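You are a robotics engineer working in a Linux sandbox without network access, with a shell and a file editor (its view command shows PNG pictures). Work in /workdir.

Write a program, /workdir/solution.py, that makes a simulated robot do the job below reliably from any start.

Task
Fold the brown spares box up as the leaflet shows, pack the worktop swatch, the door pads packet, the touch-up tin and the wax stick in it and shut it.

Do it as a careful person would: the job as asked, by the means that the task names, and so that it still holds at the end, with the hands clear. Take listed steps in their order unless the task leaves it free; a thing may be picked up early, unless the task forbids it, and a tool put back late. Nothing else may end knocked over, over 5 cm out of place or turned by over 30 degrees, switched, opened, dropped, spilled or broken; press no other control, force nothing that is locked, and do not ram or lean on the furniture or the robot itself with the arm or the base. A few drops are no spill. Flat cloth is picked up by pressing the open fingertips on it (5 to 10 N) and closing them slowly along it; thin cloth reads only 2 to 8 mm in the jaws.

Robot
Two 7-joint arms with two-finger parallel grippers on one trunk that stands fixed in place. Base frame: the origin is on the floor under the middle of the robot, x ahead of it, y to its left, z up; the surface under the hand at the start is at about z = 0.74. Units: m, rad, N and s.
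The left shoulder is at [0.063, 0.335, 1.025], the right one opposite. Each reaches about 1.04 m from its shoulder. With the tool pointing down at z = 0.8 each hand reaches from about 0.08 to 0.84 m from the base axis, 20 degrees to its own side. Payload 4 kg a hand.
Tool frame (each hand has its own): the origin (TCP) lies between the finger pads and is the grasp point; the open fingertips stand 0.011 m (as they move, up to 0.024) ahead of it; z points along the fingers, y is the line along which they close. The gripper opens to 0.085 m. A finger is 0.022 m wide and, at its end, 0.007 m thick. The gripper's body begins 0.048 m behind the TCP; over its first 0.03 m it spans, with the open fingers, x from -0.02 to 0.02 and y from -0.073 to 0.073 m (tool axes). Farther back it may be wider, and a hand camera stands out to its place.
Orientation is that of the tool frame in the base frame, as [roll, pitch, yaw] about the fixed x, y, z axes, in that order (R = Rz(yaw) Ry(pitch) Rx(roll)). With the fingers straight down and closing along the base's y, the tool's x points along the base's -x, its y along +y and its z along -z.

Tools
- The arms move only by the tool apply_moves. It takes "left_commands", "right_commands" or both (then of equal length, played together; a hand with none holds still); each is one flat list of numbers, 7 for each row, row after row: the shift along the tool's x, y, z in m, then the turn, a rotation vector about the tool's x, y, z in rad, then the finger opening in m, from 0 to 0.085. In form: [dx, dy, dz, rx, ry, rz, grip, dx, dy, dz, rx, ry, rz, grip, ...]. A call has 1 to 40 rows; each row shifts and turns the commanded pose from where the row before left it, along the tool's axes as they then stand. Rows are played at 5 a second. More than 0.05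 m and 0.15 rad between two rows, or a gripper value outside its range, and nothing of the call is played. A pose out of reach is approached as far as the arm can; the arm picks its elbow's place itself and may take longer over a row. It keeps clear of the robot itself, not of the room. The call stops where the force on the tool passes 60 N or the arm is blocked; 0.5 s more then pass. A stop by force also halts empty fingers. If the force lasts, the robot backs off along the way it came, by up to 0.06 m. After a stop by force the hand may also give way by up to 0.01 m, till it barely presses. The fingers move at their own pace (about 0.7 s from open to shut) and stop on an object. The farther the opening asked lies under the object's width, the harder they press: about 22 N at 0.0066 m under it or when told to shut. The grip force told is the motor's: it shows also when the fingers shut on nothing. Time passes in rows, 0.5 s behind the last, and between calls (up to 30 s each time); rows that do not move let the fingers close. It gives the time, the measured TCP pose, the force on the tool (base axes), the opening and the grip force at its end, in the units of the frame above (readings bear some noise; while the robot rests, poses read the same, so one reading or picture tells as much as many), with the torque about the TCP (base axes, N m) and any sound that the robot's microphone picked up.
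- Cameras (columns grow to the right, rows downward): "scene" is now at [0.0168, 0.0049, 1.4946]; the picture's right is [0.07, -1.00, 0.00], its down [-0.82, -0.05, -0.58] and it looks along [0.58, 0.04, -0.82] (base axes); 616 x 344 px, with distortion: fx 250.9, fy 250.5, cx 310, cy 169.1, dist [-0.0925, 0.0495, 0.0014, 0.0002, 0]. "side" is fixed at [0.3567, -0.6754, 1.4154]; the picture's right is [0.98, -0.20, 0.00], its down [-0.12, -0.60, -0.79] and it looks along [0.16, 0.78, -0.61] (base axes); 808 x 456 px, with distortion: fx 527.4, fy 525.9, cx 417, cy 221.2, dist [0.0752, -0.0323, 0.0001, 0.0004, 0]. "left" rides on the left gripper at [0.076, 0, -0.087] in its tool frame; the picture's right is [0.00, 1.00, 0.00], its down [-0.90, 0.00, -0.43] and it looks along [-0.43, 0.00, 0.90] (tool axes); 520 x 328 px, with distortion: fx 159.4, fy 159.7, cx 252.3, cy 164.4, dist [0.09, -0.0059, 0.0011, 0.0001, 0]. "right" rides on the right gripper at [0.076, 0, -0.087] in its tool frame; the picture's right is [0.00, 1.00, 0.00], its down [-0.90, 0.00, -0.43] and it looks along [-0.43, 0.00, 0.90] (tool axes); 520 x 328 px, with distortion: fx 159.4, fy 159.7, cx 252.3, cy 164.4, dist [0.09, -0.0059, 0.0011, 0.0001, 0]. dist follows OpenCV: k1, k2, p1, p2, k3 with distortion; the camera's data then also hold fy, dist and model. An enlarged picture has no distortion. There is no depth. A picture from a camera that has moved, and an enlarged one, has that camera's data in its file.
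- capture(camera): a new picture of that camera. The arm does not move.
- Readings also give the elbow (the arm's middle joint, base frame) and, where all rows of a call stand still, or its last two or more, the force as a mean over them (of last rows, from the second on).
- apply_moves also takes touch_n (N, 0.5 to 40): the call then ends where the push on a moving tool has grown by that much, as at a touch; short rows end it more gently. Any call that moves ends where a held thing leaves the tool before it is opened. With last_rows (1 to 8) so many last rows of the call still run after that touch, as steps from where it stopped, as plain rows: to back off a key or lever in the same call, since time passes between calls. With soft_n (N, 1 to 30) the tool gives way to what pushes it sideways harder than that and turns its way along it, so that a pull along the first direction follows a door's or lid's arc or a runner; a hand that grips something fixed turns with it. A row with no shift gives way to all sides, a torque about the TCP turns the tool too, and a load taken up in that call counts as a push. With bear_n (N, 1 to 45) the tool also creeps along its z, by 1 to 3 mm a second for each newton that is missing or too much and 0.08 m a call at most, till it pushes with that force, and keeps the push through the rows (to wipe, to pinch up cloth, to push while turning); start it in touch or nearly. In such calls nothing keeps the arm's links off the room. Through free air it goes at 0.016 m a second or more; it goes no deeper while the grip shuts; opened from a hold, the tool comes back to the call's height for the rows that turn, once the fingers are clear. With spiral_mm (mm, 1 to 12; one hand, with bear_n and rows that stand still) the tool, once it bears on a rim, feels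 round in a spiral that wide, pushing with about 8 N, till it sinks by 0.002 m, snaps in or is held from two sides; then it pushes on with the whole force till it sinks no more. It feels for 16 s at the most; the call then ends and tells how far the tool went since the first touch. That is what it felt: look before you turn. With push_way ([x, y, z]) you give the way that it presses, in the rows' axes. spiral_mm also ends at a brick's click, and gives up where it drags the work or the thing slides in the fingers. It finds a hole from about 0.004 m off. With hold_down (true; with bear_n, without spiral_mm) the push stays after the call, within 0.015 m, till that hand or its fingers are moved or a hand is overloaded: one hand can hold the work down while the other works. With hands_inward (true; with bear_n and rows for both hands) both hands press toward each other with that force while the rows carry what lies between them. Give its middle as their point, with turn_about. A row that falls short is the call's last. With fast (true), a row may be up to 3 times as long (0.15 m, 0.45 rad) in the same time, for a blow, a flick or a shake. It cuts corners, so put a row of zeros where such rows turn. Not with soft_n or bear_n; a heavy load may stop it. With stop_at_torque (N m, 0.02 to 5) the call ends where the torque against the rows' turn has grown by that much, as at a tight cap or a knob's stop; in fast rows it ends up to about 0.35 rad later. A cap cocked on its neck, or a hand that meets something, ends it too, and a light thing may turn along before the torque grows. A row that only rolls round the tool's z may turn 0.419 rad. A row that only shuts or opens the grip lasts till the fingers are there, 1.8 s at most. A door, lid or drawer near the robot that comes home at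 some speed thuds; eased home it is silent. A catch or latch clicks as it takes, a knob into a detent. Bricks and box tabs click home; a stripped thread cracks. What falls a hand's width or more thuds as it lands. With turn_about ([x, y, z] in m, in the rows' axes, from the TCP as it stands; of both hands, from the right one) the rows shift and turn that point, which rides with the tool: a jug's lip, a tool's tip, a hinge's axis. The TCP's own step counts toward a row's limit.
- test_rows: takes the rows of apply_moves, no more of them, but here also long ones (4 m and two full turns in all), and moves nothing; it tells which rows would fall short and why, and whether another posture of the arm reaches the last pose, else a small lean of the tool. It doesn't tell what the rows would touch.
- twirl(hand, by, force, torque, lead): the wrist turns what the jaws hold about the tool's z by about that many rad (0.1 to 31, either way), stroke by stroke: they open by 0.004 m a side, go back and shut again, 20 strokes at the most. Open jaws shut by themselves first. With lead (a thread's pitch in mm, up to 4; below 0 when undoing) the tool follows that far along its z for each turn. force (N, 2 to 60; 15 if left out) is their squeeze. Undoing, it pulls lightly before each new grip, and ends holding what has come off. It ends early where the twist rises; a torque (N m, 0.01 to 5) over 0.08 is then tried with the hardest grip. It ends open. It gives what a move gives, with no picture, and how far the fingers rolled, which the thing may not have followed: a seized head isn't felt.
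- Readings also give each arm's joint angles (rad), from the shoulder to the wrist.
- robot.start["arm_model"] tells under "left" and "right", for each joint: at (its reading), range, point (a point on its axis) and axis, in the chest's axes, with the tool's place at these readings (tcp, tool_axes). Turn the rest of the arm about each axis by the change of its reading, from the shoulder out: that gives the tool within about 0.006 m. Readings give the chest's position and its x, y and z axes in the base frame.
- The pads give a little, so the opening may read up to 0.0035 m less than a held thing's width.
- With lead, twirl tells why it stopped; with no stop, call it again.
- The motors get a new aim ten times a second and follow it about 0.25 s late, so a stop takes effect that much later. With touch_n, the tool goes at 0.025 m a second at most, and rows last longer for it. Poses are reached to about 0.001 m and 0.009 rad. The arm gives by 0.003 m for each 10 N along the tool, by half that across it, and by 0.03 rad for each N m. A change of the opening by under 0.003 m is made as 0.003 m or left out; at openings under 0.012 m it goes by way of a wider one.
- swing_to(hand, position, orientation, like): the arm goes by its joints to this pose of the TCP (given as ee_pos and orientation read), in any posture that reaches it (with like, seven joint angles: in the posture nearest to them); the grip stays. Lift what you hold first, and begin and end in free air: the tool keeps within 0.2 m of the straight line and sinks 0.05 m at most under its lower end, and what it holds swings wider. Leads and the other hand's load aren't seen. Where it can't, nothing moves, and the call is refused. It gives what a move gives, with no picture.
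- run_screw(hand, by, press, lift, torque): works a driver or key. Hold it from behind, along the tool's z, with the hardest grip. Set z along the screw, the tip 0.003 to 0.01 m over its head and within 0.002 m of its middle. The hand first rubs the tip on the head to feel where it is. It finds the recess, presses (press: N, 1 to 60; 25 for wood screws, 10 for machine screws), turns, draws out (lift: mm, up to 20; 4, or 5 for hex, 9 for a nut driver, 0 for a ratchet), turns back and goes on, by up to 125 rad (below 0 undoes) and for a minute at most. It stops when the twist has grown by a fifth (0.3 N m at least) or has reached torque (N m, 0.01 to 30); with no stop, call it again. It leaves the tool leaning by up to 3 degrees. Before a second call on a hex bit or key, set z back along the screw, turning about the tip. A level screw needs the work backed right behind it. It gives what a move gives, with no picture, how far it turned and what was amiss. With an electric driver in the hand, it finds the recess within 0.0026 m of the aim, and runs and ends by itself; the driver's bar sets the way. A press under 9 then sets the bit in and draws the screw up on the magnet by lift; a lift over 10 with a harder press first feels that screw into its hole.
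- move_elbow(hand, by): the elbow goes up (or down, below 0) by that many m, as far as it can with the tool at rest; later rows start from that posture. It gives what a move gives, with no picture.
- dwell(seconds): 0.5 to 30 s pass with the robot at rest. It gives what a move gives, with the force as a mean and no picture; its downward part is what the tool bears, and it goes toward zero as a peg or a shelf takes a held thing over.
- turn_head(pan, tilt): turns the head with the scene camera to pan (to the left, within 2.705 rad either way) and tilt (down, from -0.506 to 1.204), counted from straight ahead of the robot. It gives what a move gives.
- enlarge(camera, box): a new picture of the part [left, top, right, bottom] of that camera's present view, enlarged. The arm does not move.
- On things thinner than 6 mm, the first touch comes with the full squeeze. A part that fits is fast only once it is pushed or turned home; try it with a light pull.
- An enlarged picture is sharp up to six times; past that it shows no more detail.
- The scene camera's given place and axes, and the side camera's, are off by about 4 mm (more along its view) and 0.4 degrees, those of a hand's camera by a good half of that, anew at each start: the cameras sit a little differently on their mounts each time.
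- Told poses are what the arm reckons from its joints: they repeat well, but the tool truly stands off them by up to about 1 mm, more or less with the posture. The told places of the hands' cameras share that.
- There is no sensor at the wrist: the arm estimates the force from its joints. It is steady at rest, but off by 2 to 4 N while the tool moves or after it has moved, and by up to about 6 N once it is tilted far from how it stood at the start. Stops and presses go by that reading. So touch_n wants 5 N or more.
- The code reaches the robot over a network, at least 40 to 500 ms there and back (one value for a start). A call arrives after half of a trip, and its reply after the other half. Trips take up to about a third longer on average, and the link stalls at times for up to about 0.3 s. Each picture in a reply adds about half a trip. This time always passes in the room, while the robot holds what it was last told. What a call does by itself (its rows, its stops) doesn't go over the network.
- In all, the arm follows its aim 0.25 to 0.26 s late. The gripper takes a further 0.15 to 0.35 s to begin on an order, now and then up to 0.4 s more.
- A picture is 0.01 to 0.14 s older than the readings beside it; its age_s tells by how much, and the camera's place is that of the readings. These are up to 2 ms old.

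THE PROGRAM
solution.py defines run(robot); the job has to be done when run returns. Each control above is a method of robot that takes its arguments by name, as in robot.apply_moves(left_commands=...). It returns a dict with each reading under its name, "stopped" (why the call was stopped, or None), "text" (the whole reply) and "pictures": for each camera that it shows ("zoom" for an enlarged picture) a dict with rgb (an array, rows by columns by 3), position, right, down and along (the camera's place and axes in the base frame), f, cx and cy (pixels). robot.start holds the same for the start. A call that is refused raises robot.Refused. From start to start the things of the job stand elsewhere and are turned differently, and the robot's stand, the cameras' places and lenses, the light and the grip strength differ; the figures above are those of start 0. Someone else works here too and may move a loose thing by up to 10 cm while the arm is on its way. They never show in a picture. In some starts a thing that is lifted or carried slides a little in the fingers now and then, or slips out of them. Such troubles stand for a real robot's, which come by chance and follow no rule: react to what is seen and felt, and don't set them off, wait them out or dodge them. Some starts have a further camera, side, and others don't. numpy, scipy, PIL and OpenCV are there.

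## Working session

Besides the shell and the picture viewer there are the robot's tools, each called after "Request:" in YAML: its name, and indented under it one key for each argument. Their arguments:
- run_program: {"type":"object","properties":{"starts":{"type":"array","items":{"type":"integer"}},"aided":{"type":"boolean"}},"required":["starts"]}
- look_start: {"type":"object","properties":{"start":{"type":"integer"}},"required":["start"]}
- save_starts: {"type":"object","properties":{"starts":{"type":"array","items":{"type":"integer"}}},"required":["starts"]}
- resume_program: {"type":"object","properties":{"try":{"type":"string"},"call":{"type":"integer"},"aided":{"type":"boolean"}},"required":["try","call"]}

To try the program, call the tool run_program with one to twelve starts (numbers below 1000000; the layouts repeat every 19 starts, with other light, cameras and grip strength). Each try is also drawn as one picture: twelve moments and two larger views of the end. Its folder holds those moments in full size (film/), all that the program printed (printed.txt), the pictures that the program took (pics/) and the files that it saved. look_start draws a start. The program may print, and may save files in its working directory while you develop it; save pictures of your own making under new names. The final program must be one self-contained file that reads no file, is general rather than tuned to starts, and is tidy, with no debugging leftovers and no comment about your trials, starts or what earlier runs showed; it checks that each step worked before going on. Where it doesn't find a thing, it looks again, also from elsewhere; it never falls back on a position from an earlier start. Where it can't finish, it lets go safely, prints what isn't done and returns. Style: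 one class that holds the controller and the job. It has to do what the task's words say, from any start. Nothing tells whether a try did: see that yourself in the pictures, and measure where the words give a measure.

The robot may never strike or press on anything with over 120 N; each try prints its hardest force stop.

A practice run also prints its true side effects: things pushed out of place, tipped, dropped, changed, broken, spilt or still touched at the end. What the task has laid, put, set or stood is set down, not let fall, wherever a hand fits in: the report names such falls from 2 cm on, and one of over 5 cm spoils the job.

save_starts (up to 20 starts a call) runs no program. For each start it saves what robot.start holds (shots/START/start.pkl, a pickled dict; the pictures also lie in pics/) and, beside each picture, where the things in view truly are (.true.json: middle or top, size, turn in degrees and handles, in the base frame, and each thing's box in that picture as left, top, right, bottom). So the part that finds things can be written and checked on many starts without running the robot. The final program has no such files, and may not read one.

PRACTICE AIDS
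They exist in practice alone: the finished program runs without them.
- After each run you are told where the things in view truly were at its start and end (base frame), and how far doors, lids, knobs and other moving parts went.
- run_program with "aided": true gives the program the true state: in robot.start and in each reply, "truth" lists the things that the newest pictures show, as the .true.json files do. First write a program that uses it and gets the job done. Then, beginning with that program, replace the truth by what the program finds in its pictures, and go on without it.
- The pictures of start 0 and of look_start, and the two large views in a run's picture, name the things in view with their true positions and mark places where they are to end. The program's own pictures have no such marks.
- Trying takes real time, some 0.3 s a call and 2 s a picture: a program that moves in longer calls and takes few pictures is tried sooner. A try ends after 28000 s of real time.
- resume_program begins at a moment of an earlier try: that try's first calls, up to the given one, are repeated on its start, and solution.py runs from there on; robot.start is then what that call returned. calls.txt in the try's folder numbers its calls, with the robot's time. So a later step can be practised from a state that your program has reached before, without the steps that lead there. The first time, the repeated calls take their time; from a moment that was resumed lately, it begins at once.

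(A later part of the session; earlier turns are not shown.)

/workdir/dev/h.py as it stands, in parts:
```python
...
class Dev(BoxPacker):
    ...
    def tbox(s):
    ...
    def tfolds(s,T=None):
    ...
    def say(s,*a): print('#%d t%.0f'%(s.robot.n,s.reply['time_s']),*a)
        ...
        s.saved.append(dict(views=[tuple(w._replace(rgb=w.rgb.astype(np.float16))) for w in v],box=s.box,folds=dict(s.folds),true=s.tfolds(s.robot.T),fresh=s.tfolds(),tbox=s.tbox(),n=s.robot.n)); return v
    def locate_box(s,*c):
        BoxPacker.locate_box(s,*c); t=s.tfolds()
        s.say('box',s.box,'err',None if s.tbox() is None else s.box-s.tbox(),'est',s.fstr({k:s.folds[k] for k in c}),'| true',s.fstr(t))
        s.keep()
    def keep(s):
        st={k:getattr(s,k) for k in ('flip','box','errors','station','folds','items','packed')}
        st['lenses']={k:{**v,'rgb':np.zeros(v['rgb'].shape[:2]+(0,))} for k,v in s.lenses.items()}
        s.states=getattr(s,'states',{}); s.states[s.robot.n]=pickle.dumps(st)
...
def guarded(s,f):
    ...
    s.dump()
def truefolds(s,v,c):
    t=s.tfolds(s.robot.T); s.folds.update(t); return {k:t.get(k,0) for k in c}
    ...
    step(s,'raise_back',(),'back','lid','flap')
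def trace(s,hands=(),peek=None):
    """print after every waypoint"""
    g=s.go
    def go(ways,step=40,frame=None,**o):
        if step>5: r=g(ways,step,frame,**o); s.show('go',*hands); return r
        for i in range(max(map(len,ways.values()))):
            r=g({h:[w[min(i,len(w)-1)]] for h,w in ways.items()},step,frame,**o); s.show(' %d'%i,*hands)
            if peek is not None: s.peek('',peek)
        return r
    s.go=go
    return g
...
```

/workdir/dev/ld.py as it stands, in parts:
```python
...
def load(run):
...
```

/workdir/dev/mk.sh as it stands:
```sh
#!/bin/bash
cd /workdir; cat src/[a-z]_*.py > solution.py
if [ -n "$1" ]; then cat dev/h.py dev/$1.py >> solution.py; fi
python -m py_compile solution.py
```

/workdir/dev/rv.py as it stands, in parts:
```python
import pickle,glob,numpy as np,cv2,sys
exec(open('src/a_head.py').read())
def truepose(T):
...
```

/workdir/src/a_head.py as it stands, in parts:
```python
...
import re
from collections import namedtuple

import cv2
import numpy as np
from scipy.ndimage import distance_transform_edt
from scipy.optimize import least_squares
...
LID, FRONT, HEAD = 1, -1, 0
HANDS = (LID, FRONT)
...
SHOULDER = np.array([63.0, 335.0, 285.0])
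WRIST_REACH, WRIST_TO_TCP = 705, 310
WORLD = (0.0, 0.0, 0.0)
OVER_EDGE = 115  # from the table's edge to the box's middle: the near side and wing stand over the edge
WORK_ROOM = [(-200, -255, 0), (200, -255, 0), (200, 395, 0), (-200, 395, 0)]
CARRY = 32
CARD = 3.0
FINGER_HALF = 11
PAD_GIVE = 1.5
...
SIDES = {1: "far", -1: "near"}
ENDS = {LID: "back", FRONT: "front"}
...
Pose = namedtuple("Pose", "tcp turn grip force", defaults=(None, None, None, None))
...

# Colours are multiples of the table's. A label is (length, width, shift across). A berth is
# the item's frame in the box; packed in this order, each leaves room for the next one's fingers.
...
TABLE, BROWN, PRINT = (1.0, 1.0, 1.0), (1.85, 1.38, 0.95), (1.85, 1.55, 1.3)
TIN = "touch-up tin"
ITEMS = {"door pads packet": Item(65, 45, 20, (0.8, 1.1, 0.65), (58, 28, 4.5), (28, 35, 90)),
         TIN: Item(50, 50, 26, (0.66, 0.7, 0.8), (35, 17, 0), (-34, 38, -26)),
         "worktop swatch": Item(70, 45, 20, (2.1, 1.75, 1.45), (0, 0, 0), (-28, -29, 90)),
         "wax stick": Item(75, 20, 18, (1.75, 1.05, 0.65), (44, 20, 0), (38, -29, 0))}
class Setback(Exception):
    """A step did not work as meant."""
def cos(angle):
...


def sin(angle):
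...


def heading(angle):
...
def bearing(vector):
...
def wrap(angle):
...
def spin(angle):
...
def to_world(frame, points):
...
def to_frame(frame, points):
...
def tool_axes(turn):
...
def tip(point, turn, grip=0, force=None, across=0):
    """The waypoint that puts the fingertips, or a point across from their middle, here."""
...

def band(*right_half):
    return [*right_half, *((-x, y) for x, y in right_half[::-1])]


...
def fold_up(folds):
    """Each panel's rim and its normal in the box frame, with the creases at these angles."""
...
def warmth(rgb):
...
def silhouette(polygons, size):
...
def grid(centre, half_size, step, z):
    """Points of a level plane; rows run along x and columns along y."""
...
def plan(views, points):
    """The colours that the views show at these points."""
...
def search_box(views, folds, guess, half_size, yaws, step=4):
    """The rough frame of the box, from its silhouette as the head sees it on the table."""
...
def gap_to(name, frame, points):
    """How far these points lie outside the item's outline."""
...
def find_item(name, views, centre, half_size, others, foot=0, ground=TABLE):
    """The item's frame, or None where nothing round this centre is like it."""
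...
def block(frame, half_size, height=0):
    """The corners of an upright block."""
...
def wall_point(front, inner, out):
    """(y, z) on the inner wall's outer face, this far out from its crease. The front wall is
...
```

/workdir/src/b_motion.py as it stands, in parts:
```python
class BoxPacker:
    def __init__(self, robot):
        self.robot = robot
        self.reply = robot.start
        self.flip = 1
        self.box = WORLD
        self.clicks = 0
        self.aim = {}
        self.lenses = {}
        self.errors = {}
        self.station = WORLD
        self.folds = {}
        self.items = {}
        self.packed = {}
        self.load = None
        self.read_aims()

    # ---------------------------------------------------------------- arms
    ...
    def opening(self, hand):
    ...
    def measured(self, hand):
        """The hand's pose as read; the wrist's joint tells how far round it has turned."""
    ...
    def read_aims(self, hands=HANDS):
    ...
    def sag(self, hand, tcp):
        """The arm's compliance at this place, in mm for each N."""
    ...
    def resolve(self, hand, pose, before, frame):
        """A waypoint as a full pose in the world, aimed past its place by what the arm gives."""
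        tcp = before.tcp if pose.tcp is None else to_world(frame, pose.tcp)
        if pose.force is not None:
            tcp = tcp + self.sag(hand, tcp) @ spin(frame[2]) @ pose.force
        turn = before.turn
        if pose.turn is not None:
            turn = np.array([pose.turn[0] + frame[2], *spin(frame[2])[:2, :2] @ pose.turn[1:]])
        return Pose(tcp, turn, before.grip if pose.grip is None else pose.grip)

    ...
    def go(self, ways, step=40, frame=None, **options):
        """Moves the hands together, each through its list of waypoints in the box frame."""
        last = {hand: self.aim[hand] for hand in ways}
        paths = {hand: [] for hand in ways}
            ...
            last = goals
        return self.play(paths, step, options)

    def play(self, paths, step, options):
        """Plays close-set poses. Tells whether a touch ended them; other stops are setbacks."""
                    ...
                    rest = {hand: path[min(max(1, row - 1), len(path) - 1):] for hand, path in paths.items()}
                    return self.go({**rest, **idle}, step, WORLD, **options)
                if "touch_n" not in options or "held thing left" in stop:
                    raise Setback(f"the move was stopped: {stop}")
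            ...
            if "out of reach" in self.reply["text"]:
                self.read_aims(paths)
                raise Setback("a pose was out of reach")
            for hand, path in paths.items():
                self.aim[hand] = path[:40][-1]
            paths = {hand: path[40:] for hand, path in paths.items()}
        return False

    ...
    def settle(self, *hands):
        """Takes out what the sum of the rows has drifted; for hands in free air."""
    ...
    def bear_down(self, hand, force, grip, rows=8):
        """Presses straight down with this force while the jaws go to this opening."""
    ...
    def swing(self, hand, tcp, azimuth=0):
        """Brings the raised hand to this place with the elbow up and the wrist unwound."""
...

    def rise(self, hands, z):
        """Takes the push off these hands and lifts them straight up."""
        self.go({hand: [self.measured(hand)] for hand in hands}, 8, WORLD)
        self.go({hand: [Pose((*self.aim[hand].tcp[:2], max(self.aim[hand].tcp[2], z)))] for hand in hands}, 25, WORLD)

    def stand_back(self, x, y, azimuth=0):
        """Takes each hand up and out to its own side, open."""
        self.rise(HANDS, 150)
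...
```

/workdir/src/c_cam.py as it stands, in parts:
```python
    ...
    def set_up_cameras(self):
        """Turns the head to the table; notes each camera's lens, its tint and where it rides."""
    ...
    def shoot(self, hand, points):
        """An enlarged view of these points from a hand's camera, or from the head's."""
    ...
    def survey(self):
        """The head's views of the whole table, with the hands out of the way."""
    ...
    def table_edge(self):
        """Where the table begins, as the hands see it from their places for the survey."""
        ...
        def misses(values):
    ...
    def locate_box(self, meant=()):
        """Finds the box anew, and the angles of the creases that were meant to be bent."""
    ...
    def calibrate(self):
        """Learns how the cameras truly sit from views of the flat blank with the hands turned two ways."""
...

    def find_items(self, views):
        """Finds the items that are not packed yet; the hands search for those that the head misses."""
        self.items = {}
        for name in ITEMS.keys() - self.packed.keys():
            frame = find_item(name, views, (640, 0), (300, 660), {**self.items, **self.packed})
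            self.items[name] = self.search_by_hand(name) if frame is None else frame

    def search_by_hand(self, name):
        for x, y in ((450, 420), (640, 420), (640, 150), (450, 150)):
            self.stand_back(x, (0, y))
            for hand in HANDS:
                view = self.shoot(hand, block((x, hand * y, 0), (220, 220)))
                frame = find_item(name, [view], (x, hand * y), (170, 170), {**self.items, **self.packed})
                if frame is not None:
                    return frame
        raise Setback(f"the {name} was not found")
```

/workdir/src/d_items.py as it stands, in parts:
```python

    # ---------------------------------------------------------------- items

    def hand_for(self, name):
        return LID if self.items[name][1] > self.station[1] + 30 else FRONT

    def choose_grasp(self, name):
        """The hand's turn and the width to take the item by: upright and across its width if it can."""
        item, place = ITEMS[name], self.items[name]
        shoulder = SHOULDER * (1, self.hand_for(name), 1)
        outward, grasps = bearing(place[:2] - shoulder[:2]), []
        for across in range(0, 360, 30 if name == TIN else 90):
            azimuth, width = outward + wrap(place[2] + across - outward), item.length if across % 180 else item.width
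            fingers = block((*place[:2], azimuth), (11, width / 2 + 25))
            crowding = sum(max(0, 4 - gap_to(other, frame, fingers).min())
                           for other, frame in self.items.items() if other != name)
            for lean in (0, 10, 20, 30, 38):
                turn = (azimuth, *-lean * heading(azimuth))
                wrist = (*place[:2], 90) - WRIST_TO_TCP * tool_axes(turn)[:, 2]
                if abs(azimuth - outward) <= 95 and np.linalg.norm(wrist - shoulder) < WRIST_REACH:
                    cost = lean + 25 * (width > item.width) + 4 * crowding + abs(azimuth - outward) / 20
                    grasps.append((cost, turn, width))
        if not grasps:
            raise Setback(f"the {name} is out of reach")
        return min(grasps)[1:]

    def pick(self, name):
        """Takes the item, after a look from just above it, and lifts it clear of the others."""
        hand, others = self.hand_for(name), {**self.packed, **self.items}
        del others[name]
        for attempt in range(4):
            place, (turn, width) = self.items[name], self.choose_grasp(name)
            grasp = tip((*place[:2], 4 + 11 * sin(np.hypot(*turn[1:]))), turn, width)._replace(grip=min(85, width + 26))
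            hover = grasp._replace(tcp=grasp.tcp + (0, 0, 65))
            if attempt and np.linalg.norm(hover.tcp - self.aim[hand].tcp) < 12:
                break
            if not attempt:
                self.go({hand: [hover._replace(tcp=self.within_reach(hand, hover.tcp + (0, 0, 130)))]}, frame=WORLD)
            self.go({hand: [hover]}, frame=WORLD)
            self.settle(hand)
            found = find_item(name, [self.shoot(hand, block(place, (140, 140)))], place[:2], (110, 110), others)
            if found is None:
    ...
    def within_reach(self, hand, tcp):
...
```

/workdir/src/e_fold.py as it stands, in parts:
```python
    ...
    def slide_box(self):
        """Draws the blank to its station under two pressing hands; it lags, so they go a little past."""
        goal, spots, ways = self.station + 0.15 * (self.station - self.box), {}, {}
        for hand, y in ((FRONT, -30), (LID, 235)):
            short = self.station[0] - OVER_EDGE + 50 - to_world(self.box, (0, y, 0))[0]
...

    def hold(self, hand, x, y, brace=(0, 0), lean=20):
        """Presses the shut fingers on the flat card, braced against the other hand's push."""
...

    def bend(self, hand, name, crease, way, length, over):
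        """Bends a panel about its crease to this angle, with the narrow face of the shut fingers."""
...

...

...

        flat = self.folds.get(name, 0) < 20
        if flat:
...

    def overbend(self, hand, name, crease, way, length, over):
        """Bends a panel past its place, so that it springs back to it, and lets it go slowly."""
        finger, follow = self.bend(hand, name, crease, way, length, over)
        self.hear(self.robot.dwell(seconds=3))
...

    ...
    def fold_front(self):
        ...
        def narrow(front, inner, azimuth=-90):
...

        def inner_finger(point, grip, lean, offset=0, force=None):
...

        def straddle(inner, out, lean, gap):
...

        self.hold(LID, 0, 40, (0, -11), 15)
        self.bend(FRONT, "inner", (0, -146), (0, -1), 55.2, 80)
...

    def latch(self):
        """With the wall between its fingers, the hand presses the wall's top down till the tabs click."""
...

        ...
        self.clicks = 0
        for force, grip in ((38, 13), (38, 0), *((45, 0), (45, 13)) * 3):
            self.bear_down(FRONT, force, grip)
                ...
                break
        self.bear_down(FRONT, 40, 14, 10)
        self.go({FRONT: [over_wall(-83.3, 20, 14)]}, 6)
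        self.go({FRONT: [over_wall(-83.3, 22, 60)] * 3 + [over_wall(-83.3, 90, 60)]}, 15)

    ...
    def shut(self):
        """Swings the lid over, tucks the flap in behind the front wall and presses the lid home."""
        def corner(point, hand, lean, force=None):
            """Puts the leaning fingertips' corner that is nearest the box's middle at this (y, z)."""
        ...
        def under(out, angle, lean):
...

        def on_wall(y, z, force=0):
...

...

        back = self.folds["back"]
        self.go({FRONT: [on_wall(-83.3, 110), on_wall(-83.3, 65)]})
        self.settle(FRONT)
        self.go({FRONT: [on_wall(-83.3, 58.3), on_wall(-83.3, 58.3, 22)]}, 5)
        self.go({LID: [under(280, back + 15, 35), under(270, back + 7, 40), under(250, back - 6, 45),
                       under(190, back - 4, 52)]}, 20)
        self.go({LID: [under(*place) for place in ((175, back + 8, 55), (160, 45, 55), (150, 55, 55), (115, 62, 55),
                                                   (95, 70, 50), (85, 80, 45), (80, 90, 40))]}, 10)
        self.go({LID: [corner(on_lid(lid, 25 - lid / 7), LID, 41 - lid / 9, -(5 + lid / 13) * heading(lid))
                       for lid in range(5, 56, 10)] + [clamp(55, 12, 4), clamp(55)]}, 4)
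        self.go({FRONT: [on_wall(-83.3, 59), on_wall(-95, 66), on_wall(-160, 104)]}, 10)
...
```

```bash
cd /workdir; python - <<'EOF'
p='src/a_head.py'; s=open(p).read()
s=s.replace("OVER_EDGE = 115","OVER_EDGE = 110")
s=s.replace("CARRY = 32\n","CARRY, OVER_WALL = 32, 66\nTRIES = 4\nMOST_GIVE = 32\n")
s=s.replace('''# Colours are multiples''','''# What a hand carries: its width in the jaws, and the hand's poses from the grasp on.
Load = namedtuple("Load", "name hand width trail")

# Colours are multiples''')
open(p,'w').write(s)

p='src/b_motion.py'; s=open(p).read()
s=s.replace('''            tcp = tcp + self.sag(hand, tcp) @ spin(frame[2]) @ pose.force
''','''            give = self.sag(hand, tcp) @ spin(frame[2]) @ pose.force
            tcp = tcp + give * MOST_GIVE / max(MOST_GIVE, np.linalg.norm(give))
''')
s=s.replace("        self.load = None\n        self.read_aims()","        self.load = None\n        self.latched = False\n        self.read_aims()")
s=s.replace('''    def play(self, paths, step, options):''','''    def play(self, paths, step, lenient=False, **options):''')
s=s.replace("return self.play(paths, step, options)","return self.play(paths, step, **options)")
s=s.replace("step, WORLD, **options)\n                if \"touch_n\"","step, WORLD, lenient=lenient, **options)\n                if \"touch_n\"")
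s=s.replace('''                self.read_aims(paths)
                raise Setback("a pose was out of reach")
''','''                self.read_aims(paths)
                if lenient:
                    return False
                raise Setback("a pose was out of reach")
''')
a=s.index('    def rise(self'); b=s.index('    def stand_back(')
s=s[:a]+'''    def rise(self, hands, z):
        """Takes the push off these hands and lifts them straight up, as far as they reach."""
        self.go({hand: [self.measured(hand)] for hand in hands}, 8, WORLD, lenient=True)
        self.go({hand: [Pose(np.maximum(self.aim[hand].tcp, (-np.inf, -np.inf, z)))] for hand in hands}, 25, WORLD,
                lenient=True)

'''+s[b:]
open(p,'w').write(s)

p='src/c_cam.py'; s=open(p).read()
a=s.index('    def find_items(')
s=s[:a]+'''    def find_items(self, views):
        """Finds the items that are not packed yet; the hands search for those that the head misses."""
        self.items = {}
        for name in ITEMS:
            if name not in self.packed:
                frame = find_item(name, views, (640, 0), (300, 660), self.others(name))
                self.items[name] = self.search_by_hand(name) if frame is None else frame

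    def others(self, name):
        return {other: frame for other, frame in {**self.packed, **self.items}.items() if other != name}

    def find_in_box(self, name, view):
        """The item's frame if it lies in the box, on the floor or on another item."""
        for foot, others in ((CARD, self.others(name)), (CARD + 20, {})):
            frame = find_item(name, [view], self.box[:2], (75, 75), others, foot, BROWN)
            if frame is not None and self.in_box(frame):
                return frame
        return None

    def in_box(self, frame):
        return self.latched and (abs(to_frame(self.box, (*frame[:2], 0))) < 80).all()

    def search_by_hand(self, name):
        if self.latched:
            self.go({FRONT: [Pose((0, y, 160), (-90, 0, 0)) for y in (-150, 20)]})
            frame = self.find_in_box(name, self.shoot(FRONT, block(self.box, (140, 140))))
            if frame is not None:
                return frame
        for x, y in ((450, 420), (640, 420), (620, 150), (450, 150)):
            self.stand_back(x, (0, y))
            for hand in HANDS:
                view = self.shoot(hand, block((x, hand * y, 0), (220, 220)))
                frame = find_item(name, [view], (x, hand * y), (170, 170), self.others(name))
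                if frame is not None:
                    return frame
        raise Setback(f"the {name} was not found")
'''
open(p,'w').write(s)

open('src/d_items.py','w').write('''
    # ---------------------------------------------------------------- items

    def hand_for(self, name):
        place = self.items[name]
        return LID if place[1] > self.station[1] + 30 and not self.in_box(place) else FRONT

    def crowding(self, name, fingers):
        """By how much other items, or the box's walls, lack room for the fingers at these points."""
        gaps = [gap_to(other, frame, fingers).min() for other, frame in self.others(name).items()]
        if self.in_box(self.items[name]):
            gaps.append(((90, 78) - abs(to_frame(self.box, fingers)[:, :2])).min())
        return sum(max(0, 4 - gap) for gap in gaps)

    def choose_grasp(self, name):
        """The hand's turn and the width to take the item by: upright and across its width if it can."""
        item, place = ITEMS[name], self.items[name]
        shoulder = SHOULDER * (1, self.hand_for(name), 1)
        outward, grasps = bearing(place[:2] - shoulder[:2]), []
        for across in range(0, 360, 30 if name == TIN else 90):
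            azimuth, width = outward + wrap(place[2] + across - outward), item.length if across % 180 else item.width
            crowding = self.crowding(name, block((*place[:2], azimuth), (FINGER_HALF, width / 2 + 25)))
            for lean in (0, 10, 20, 30, 38):
                turn = (azimuth, *-lean * heading(azimuth))
                wrist = (*place[:2], 90) - WRIST_TO_TCP * tool_axes(turn)[:, 2]
                if abs(azimuth - outward) <= 95 and np.linalg.norm(wrist - shoulder) < WRIST_REACH:
                    cost = lean + 25 * (width > item.width) + 4 * crowding + abs(azimuth - outward) / 20
                    grasps.append((cost, turn, width))
        if not grasps:
            raise Setback(f"the {name} is out of reach")
        return min(grasps)[1:]

    def pick(self, name):
        """Takes the item, after a look from just above it, and lifts it clear of the others."""
        hand = self.hand_for(name)
        foot, ground = (CARD, BROWN) if self.in_box(self.items[name]) else (0, TABLE)
        for attempt in range(TRIES):
            place, (turn, width) = self.items[name], self.choose_grasp(name)
            grasp = tip((*place[:2], foot + 4 + FINGER_HALF * sin(np.hypot(*turn[1:]))), turn, width)
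            grasp = grasp._replace(grip=min(85, width + 26))
            hover = grasp._replace(tcp=grasp.tcp + (0, 0, 65))
            if attempt and np.linalg.norm(hover.tcp - self.aim[hand].tcp) < 12:
                break
            if not attempt:
                self.go({hand: [hover._replace(tcp=within_reach(hand, hover.tcp + (0, 0, 130)))]}, frame=WORLD)
            self.go({hand: [hover]}, frame=WORLD)
            self.settle(hand)
            view = self.shoot(hand, block(place, (140, 140)))
            found = find_item(name, [view], place[:2], (110, 110), self.others(name), foot, ground)
            if found is None:
                raise Setback(f"the {name} is not where it was")
            self.items[name] = np.array([*found[:2], place[2] if name == TIN else found[2]])
        self.go({hand: [hover, grasp._replace(tcp=grasp.tcp + (0, 0, 35))]}, 20, WORLD)
        if self.go({hand: [grasp]}, 10, WORLD, touch_n=10):
            raise Setback(f"the fingers met something beside the {name}")
        self.go({hand: [Pose(grip=width - 10)]})
        if abs(self.opening(hand) - width + PAD_GIVE) > 5:
            raise Setback(f"the grasp missed the {name}")
        self.load = Load(name, hand, width, [self.aim[hand]])
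        self.carry([Pose(grasp.tcp + (0, 0, CARRY))], WORLD)
        return hand, grasp.tcp[2] - foot

    def holding(self):
        return self.load and self.opening(self.load.hand) > self.load.width - 7

    def carry(self, poses, frame=None):
        self.go({self.load.hand: poses}, 30, frame)
        if not self.holding():
            raise Setback(f"the {self.load.name} slipped out")
        self.load.trail.append(self.aim[self.load.hand])

    def set_down(self, z, slack=10):
        """Lowers the load till it bears, at about this height of the TCP, lets go of it and rises."""
        name, hand, width, _ = self.load
        self.go({hand: [Pose((*self.aim[hand].tcp[:2], z - 1))]}, 10, WORLD, touch_n=8)
        if self.tcp(hand)[2] > z + slack:
            raise Setback(f"the {name} met something on its way down")
        self.load = None
        self.go({hand: [Pose(grip=min(85, width + 6))] * 2})
        self.rise([hand], 110)

    def room(self, points):
        """How far each point of a grid lies from the blank, its way to the station and the hands' room there."""
        step, outlines = points[1, 0, 0] - points[0, 0, 0], [to_world(self.station, WORK_ROOM)]
        for frame in np.linspace(self.box, self.station, 9):
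            outlines += [to_world(frame, rim) for rim, _ in fold_up(self.folds).values()]
        mask = silhouette([(outline - points[0, 0])[:, 1::-1] / step for outline in outlines], points.shape)
        return distance_transform_edt(1 - mask) * step

    def park(self, name, views):
        """Moves the item to the nearest free place on the table that is in easy reach."""
        hand, points = self.hand_for(name), grid((620, 0), (320, 660), 5, 0)
        colours = plan(views, points)
        table = (abs(warmth(colours)) < 0.2) & (abs(np.log(colours.mean(2))) < 0.5)
        table |= gap_to(name, self.items[name], points) < 25
        free = distance_transform_edt(np.pad(table, 1))[1:-1, 1:-1] * 5 > 45
        free &= self.room(points) > 60
        free &= (points[..., 0] > self.station[0] - OVER_EDGE + 55) & (abs(points[..., 1]) < 540)
        free &= np.linalg.norm(points - SHOULDER * (1, hand, 0), axis=2) < 650
        free &= hand * (points[..., 1] - self.station[1]) > 100
        for other, frame in self.others(name).items():
            free &= gap_to(other, frame, points) > 70
        if not free.any():
            raise Setback(f"there is no free place for the {name}")
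        hand, z = self.pick(name)
        shift = min(points[free] - (*self.items[name][:2], 0), key=np.linalg.norm)
        self.carry([Pose(self.aim[hand].tcp + shift)], WORLD)
        self.set_down(z)
        self.items[name] += shift

    def clear_the_way(self):
        """Parks the items that lie where the blank will slide or the hands will work."""
        points = grid((620, 0), (320, 660), 5, 0)
        room = self.room(points)
        for _ in range(2 * len(ITEMS)):
            views = self.survey()
            self.find_items(views)
            in_the_way = [name for name, frame in self.items.items()
                          if room[gap_to(name, frame, points) < 3].min(initial=np.inf) < 8 and not self.in_box(frame)]
            if not in_the_way:
                return
            self.park(in_the_way[0], views)
        raise Setback("the table could not be cleared")

    def pack(self, name):
        """Carries the item low round the raised lid, lifts it over the wall and sets it in its berth."""
        views = self.survey()
        self.find_items(views)
        turn, width = self.choose_grasp(name)
        if any(turn[1:]) or width > ITEMS[name].width:
            if self.in_box(self.items[name]):
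                self.packed[name] = self.items.pop(name)
                return
            self.park(name, views)
        hand, z = self.pick(name)
        (x, y, _), (*berth, azimuth) = self.tcp(hand), ITEMS[name].berth
        lane = [(max(x, 165), y), (165, 170), (145, 105)] if y > 130 else [(x * 0.3, -150)] if y < -150 else []
        for point in lane:
            self.carry([Pose((*point, z + CARRY), (0, 0, 0))])
        turn = (hand * azimuth if azimuth == 90 else azimuth, 0, 0)
        self.carry([Pose((*self.tcp(hand)[:2], z + OVER_WALL)), Pose((*berth, z + OVER_WALL), turn),
                    Pose((*berth, z + 42))])
        self.settle(hand)
        goal = to_world(self.box, (*berth, 0))
        held = find_item(name, [self.shoot(hand, block(goal, (60, 60), 70))], goal[:2], (20, 20), {}, 42, BROWN)
        if held is not None:
            self.carry([Pose(self.aim[hand].tcp + (*(goal - held)[:2], 0))], WORLD)
        self.set_down(z + CARD, 28)
        found = self.find_in_box(name, self.shoot(hand, block(self.box, (120, 120))))
        if found is None:
            raise Setback(f"the {name} was not seen in the box")
        self.packed[name] = found
        del self.items[name]
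''')
p='src/a_head.py'; s=open(p).read()
s=s.replace('''def band(''','''def within_reach(hand, tcp):
    out = (tcp - SHOULDER * (1, hand, 1)) * (1, 1, 0)
    return tcp - out * max(0, 1 - 600 / np.linalg.norm(out))


def band(''')
open(p,'w').write(s)

p='src/e_fold.py'; s=open(p).read()
a=s.index('        self.hold(LID, 0, 40, (0, -11), 15)'); b=s.index('    def latch(')
s=s[:a]+'''        def outer_finger(front, grip):
            top = (-86.6, 1.5) + 55 * heading(180 - front) + 1.5 * heading(270 - front)
            return tip((0, top[0], max(2, top[1] - 11)), (0, 0, -30), grip, (0, 3, 0), grip / 2)

        raised, bent = self.folds.get("front", 0), self.folds.get("top", 0) + self.folds.get("inner", 0)
        turning_in = [straddle(*place) for place in (
            (88, 39, 4, 12), (94, 40, 12, 7), (102, 41, 18, 2), (112, 42, 18, 0), (120, 42, 16, 0), (128, 42, 13, 0),
            (135, 42, 10, 0), (143, 43, 8, 0), (150, 44, 5, 0), (158, 46, 2, 0))] + [tip((0, -77, 7), (0, 0, 0), 24)]
        self.hold(LID, 0, 40, (0, -11), 15)
        if raised > 25 and bent > 72:
            behind = outer_finger(raised - 14, 85)
            self.go({FRONT: [behind._replace(tcp=behind.tcp + (0, 0, 90)), behind]}, 20)
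            self.go({FRONT: [outer_finger(front, 85) for front in np.linspace(raised - 10, 90, 12)]
                     + [outer_finger(90, grip) for grip in range(81, 55, -4)] + turning_in[2:]}, 5)
        else:
            if raised > 25:
                behind = narrow(raised - 10, bent - 15)
                self.go({FRONT: [behind._replace(tcp=behind.tcp + (0, 0, 90)), behind]}, 20)
            else:
                self.bend(FRONT, bent, (0, -146), (0, -1), 55.2, 80)
            self.go({FRONT: [narrow(front, 80) for front in np.arange(max(5, raised - 15), 90, 5)] + [narrow(88, 82)]}, 5)
            self.go({FRONT: [narrow(88, 82, 0)]}, 5)
            self.go({FRONT: [inner_finger(wall_point(90, 84, 43), grip, -6, 6.5, (0, 0, -4))
                             for grip in range(0, 61, 4)]}, 5)
            self.go({FRONT: turning_in}, 5)
        self.latch()

'''+s[b:]
s=s.replace("def bend(self, hand, name, crease, way, length, over):","def bend(self, hand, now, crease, way, length, over):")
s=s.replace("flat = self.folds.get(name, 0) < 20","flat = now < 20")
s=s.replace("self.bend(hand, name, crease, way, length, over)","self.bend(hand, self.folds.get(name, 0), crease, way, length, over)")
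s=s.replace('''        self.bear_down(FRONT, 40, 14, 10)
''','''        self.bear_down(FRONT, 40, 14, 10)
        self.latched = self.clicks > 1
''').replace("        self.clicks = 0\n        for force","        for force")
a=s.index('        back = self.folds["back"]'); b=s.index('        self.go({LID: [corner(on_lid')
s=s[:a]+'''        back = self.folds["back"]
        self.go({FRONT: [on_wall(-160, 104), on_wall(-100, 66), on_wall(-83.3, 64)]})
        self.settle(FRONT)
        self.go({FRONT: [on_wall(-83.3, 58.3), on_wall(-83.3, 58.3, 22)]}, 5)
        lean = min(35, 70 - back)
        self.go({LID: [under(285, min(back, 40) + 15, 35), under(270, min(back, 40) + 7, 40),
                       under(250, min(back, 40) - 6, 45), under(190, min(back, 40) - 4, 52)]}, 20)
        self.go({LID: [under(*place) for place in ((175, 38, 55), (160, 45, 55), (150, 55, 55), (115, 62, 55),
                                                   (95, 70, 50), (85, 80, 45), (80, 90, 40))]}, 10)
'''.replace("        lean = min(35, 70 - back)\n","").replace("min(back, 40)","back").replace('back = self.folds["back"]','back = min(40, self.folds["back"])')+s[b:]
open(p,'w').write(s)

open('src/f_job.py','w').write('''
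    # ---------------------------------------------------------------- the job

    def get_ready(self):
        """Finds the blank and the table's edge, and mirrors the world if the lid lies to the right."""
        for hand in sorted(HANDS, key=lambda hand: -hand * self.aim[hand].tcp[1]):
            self.swing(hand, np.array([400.0, hand * 500, 235]))
        self.set_up_cameras()
        x, y, yaw = search_box(self.survey(), {}, np.array([560.0, 0]), (200, 300), range(0, 360, 5), 8)
        if cos(yaw) < 0:
            self.flip, y, yaw = -1, -y, 180 - yaw
            self.read_aims()
        self.box = np.array([x, y, wrap(yaw)])
        self.station = np.array([self.table_edge() + OVER_EDGE, -60, 0])

    def off_station(self):
        """How far the blank's ends lie from where they should, in multiples of what does no harm."""
        ends = [(0, -100, 0), (0, 230, 0)]
        return (abs(to_world(self.box, ends) - to_world(self.station, ends))[:, :2] / (10, 25)).max()

    def bring_box(self):
        for _ in range(TRIES + 1):
            if self.off_station() < 1:
                return
            if self.off_station() > 3:
                self.clear_the_way()
                self.locate_box()
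            self.slide_box()
            self.locate_box()
        raise Setback("the blank would not slide into place")

    def lay_out(self):
        self.clear_the_way()
        self.locate_box()
        self.slide_box()
        self.locate_box()
        self.bring_box()
        self.calibrate()
        self.calibrated = True

    def let_go(self):
        """Puts back what a hand carries, frees what it pinches and lifts both hands."""
        self.read_aims()
        if self.holding():
            hand, trail = self.load.hand, self.load.trail
            way = [self.aim[hand], *trail[::-1]]
            self.go({hand: [pose._replace(tcp=(*pose.tcp[:2], trail[0].tcp[2] + OVER_WALL)) for pose in way]}, 30, WORLD)
            self.set_down(trail[0].tcp[2], OVER_WALL)
        self.load = None
        self.go({hand: [Pose(grip=min(85, self.opening(hand) + 25) if self.opening(hand) > 1 else 0)] * 3 for hand in HANDS})
        self.rise(HANDS, 150)

    def see_through(self, what, act, done, meant=()):
        """Acts and looks, again if need be, till the step is seen to be done."""
        for attempt in range(TRIES):
            try:
                act(attempt)
            except (Setback, self.robot.Refused) as setback:
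                print(f"{what}: {setback}")
                self.let_go()
            self.locate_box(meant)
            if done():
                return
        raise Setback(f"{what} failed {TRIES} times")

    def fold(self, what, act, meant, least):
        """A fold of the blank at its station; it is done when its creases rest at least at these angles."""
        def at_station(attempt):
            if attempt:
                self.clear_the_way()
            self.bring_box()
            act()

        self.see_through(what, at_station, lambda: all(self.folds[name] >= least[name] for name in least), meant)
''')
EOF
grep -n "grip = self.aim" src/b_motion.py
```

```text
54:        grip = self.aim[hand].grip if hand in self.aim else min(85, self.opening(hand))
```

```bash
cd /workdir; cat > src/f_job.py <<'EOF'

    # ---------------------------------------------------------------- the job

    def get_ready(self):
        """Finds the blank and the table's edge, and mirrors the world if the lid lies to the right."""
        for hand in sorted(HANDS, key=lambda hand: -hand * self.aim[hand].tcp[1]):
            self.swing(hand, np.array([400.0, hand * 500, 235]))
        self.set_up_cameras()
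        x, y, yaw = search_box(self.survey(), {}, np.array([560.0, 0]), (200, 300), range(0, 360, 5), 8)
        if cos(yaw) < 0:
            self.flip, y, yaw = -1, -y, 180 - yaw
            self.read_aims()
        self.box = np.array([x, y, wrap(yaw)])
        self.station = np.array([self.table_edge() + OVER_EDGE, -60, 0])

    def off_station(self):
        """How far the blank's ends lie from where they should, in multiples of what does no harm."""
        ends = [(0, -100, 0), (0, 230, 0)]
        return (abs(to_world(self.box, ends) - to_world(self.station, ends))[:, :2] / (10, 25)).max()

    def bring_box(self, clear):
        """Slides the blank to its station; the way is cleared first if so asked or if it is long."""
        for attempt in range(TRIES + 2):
            if (clear and not attempt) or self.off_station() > 4:
                self.clear_the_way()
                self.locate_box()
            if self.off_station() < 1:
                return
            self.slide_box()
            self.locate_box()
        raise Setback("the blank would not slide into place")

    def lay_out(self):
        self.bring_box(clear=True)
        self.calibrate()

    def steps(self):
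        """The job in the leaflet's order."""
        def fold(what, act, meant, short, also=lambda: True):
            crease = next(iter(meant))
            return Step(what, act, lambda: self.folds[crease] > meant[crease] - short and also(), meant, True)

        yield Step("lay the blank out", self.lay_out, lambda: self.errors["scene"].any())
        for side, name in SIDES.items():
            meant = {f"{name} side": 85, f"{name} back ear": -18, f"{name} front ear": -18}
            yield fold(f"fold the {name} side up", partial(self.fold_side, side), meant, 12)
        for (side, name), (end, end_name) in product(SIDES.items(), ENDS.items()):
            ear = f"{name} {end_name} ear"
            yield fold(f"fold the {ear} in", partial(self.fold_ear, side, end), {ear: 82, f"{name} side": 84}, 17)
        yield fold("lock the front wall", self.fold_front, {"front": 90, "top": 88, "inner": 92}, 8, lambda: self.latched)
        for side, name in SIDES.items():
            yield fold(f"fold the {name} wing", partial(self.fold_wing, side), {f"{name} wing": 96}, 11)
        yield fold("fold the flap", self.fold_flap, {"flap": 52}, 15)
        yield fold("raise the back wall", self.raise_back, {"back": 28, "lid": 0}, 10)
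        for name in ITEMS:
            yield Step(f"pack the {name}", partial(self.pack, name), lambda name=name: name in self.packed)
        yield Step("shut the lid", self.shut, lambda: self.folds["back"] + self.folds["lid"] > 174,
                   {"back": 90, "lid": 90, "flap": 88})

    def see_through(self, step):
        """Acts and looks, again if need be, till the step is seen to be done."""
        for attempt in range(TRIES):
            try:
                if step.at_station:
                    self.bring_box(clear=attempt > 0)
                step.act()
            except (Setback, self.robot.Refused) as setback:
                print(f"Trying to {step.what}: {setback}.")
                self.let_go()
            self.locate_box(step.meant)
            if step.done():
                return
        raise Setback(f"{TRIES} tries to {step.what} failed")

    def let_go(self):
        """Puts back what a hand carries, frees what it pinches and lifts both hands."""
        self.read_aims()
        with suppress(Setback):
            if self.holding():
                hand, trail = self.load.hand, self.load.trail
                z = trail[0].tcp[2]
                self.go({hand: [pose._replace(tcp=(*pose.tcp[:2], z + OVER_WALL))
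                                for pose in (self.aim[hand], *trail[::-1])]}, 30, WORLD)
                self.set_down(z, OVER_WALL)
        self.load = None
        with suppress(Setback):
            self.go({hand: [Pose(grip=min(85, self.opening(hand) + 25) * (self.opening(hand) > 1))] * 3 for hand in HANDS})
            self.rise(HANDS, 150)

    def run(self):
        steps = list(self.steps())
        try:
            self.get_ready()
            while steps:
                self.see_through(steps[0])
                del steps[0]
        except (Setback, self.robot.Refused) as setback:
            self.let_go()
            print(f"Stopped: {setback}. Not done: {', '.join(step.what for step in steps)}.")
        else:
            print("The box is folded, packed and shut.")


def run(robot):
    BoxPacker(robot).run()
EOF
python - <<'EOF'
p='src/a_head.py'; s=open(p).read()
s=s.replace("from collections import namedtuple\n","from collections import namedtuple\nfrom contextlib import suppress\nfrom functools import partial\nfrom itertools import product\n")
s=s.replace('''# What a hand carries''','''# A step of the job: meant holds the angles at which it is to leave its creases.
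Step = namedtuple("Step", "what act done meant at_station", defaults=((), False))

# What a hand carries''')
open(p,'w').write(s)
p='src/d_items.py'; s=open(p).read()
s=s.replace("(165, 170), (145, 105)]","(165, 170), (140, 60)]")
open(p,'w').write(s)
p='src/e_fold.py'; s=open(p).read()
s=s.replace("((FRONT, -30), (LID, 235))","((FRONT, -10), (LID, 235))")
open(p,'w').write(s)
p='dev/h.py'; s=open(p).read()
a=s.index('    def locate_box'); b=s.index('    def keep(')
s=s[:a]+'''    def locate_box(s,c=()):
        BoxPacker.locate_box(s,c); t=s.tfolds()
        s.say('box',s.box,*(() if s.tbox() is None else ('err',s.box-s.tbox())),' '.join('%s=%.0f%s'%(''.join(w[0] for w in k.split()) if ' ' in k else k,s.folds[k],'/%.0f'%t[k] if k in t else '') for k in c))
        s.keep()
    def see_through(s,step):
        s.say('==',step.what); BoxPacker.see_through(s,step)
    def pack(s,name):
        BoxPacker.pack(s,name); f=s.packed[name]; s.say('  packed at',to_frame(s.box,(*f[:2],0))[:2],'%.0f'%f[2])
'''+s[b:]
s=s.replace("'items','packed')","'items','packed','latched','clicks')")
a=s.index('def truefolds'); b=s.index('def trace')
s=s[:a]+'''def steps(s,first,last=None):
    L=list(s.steps()); i=[k for k,x in enumerate(L) if first in x.what][0]; j=[k for k,x in enumerate(L) if last in x.what][0] if last else len(L)
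    for x in L[i:j+1]: s.see_through(x)
'''+s[b:]
open(p,'w').write(s)
EOF
cat > dev/full.py <<'EOF'
def run(robot): guarded(Dev(robot),Dev.run)
EOF
dev/mk.sh full
```

```text
(no output)
```

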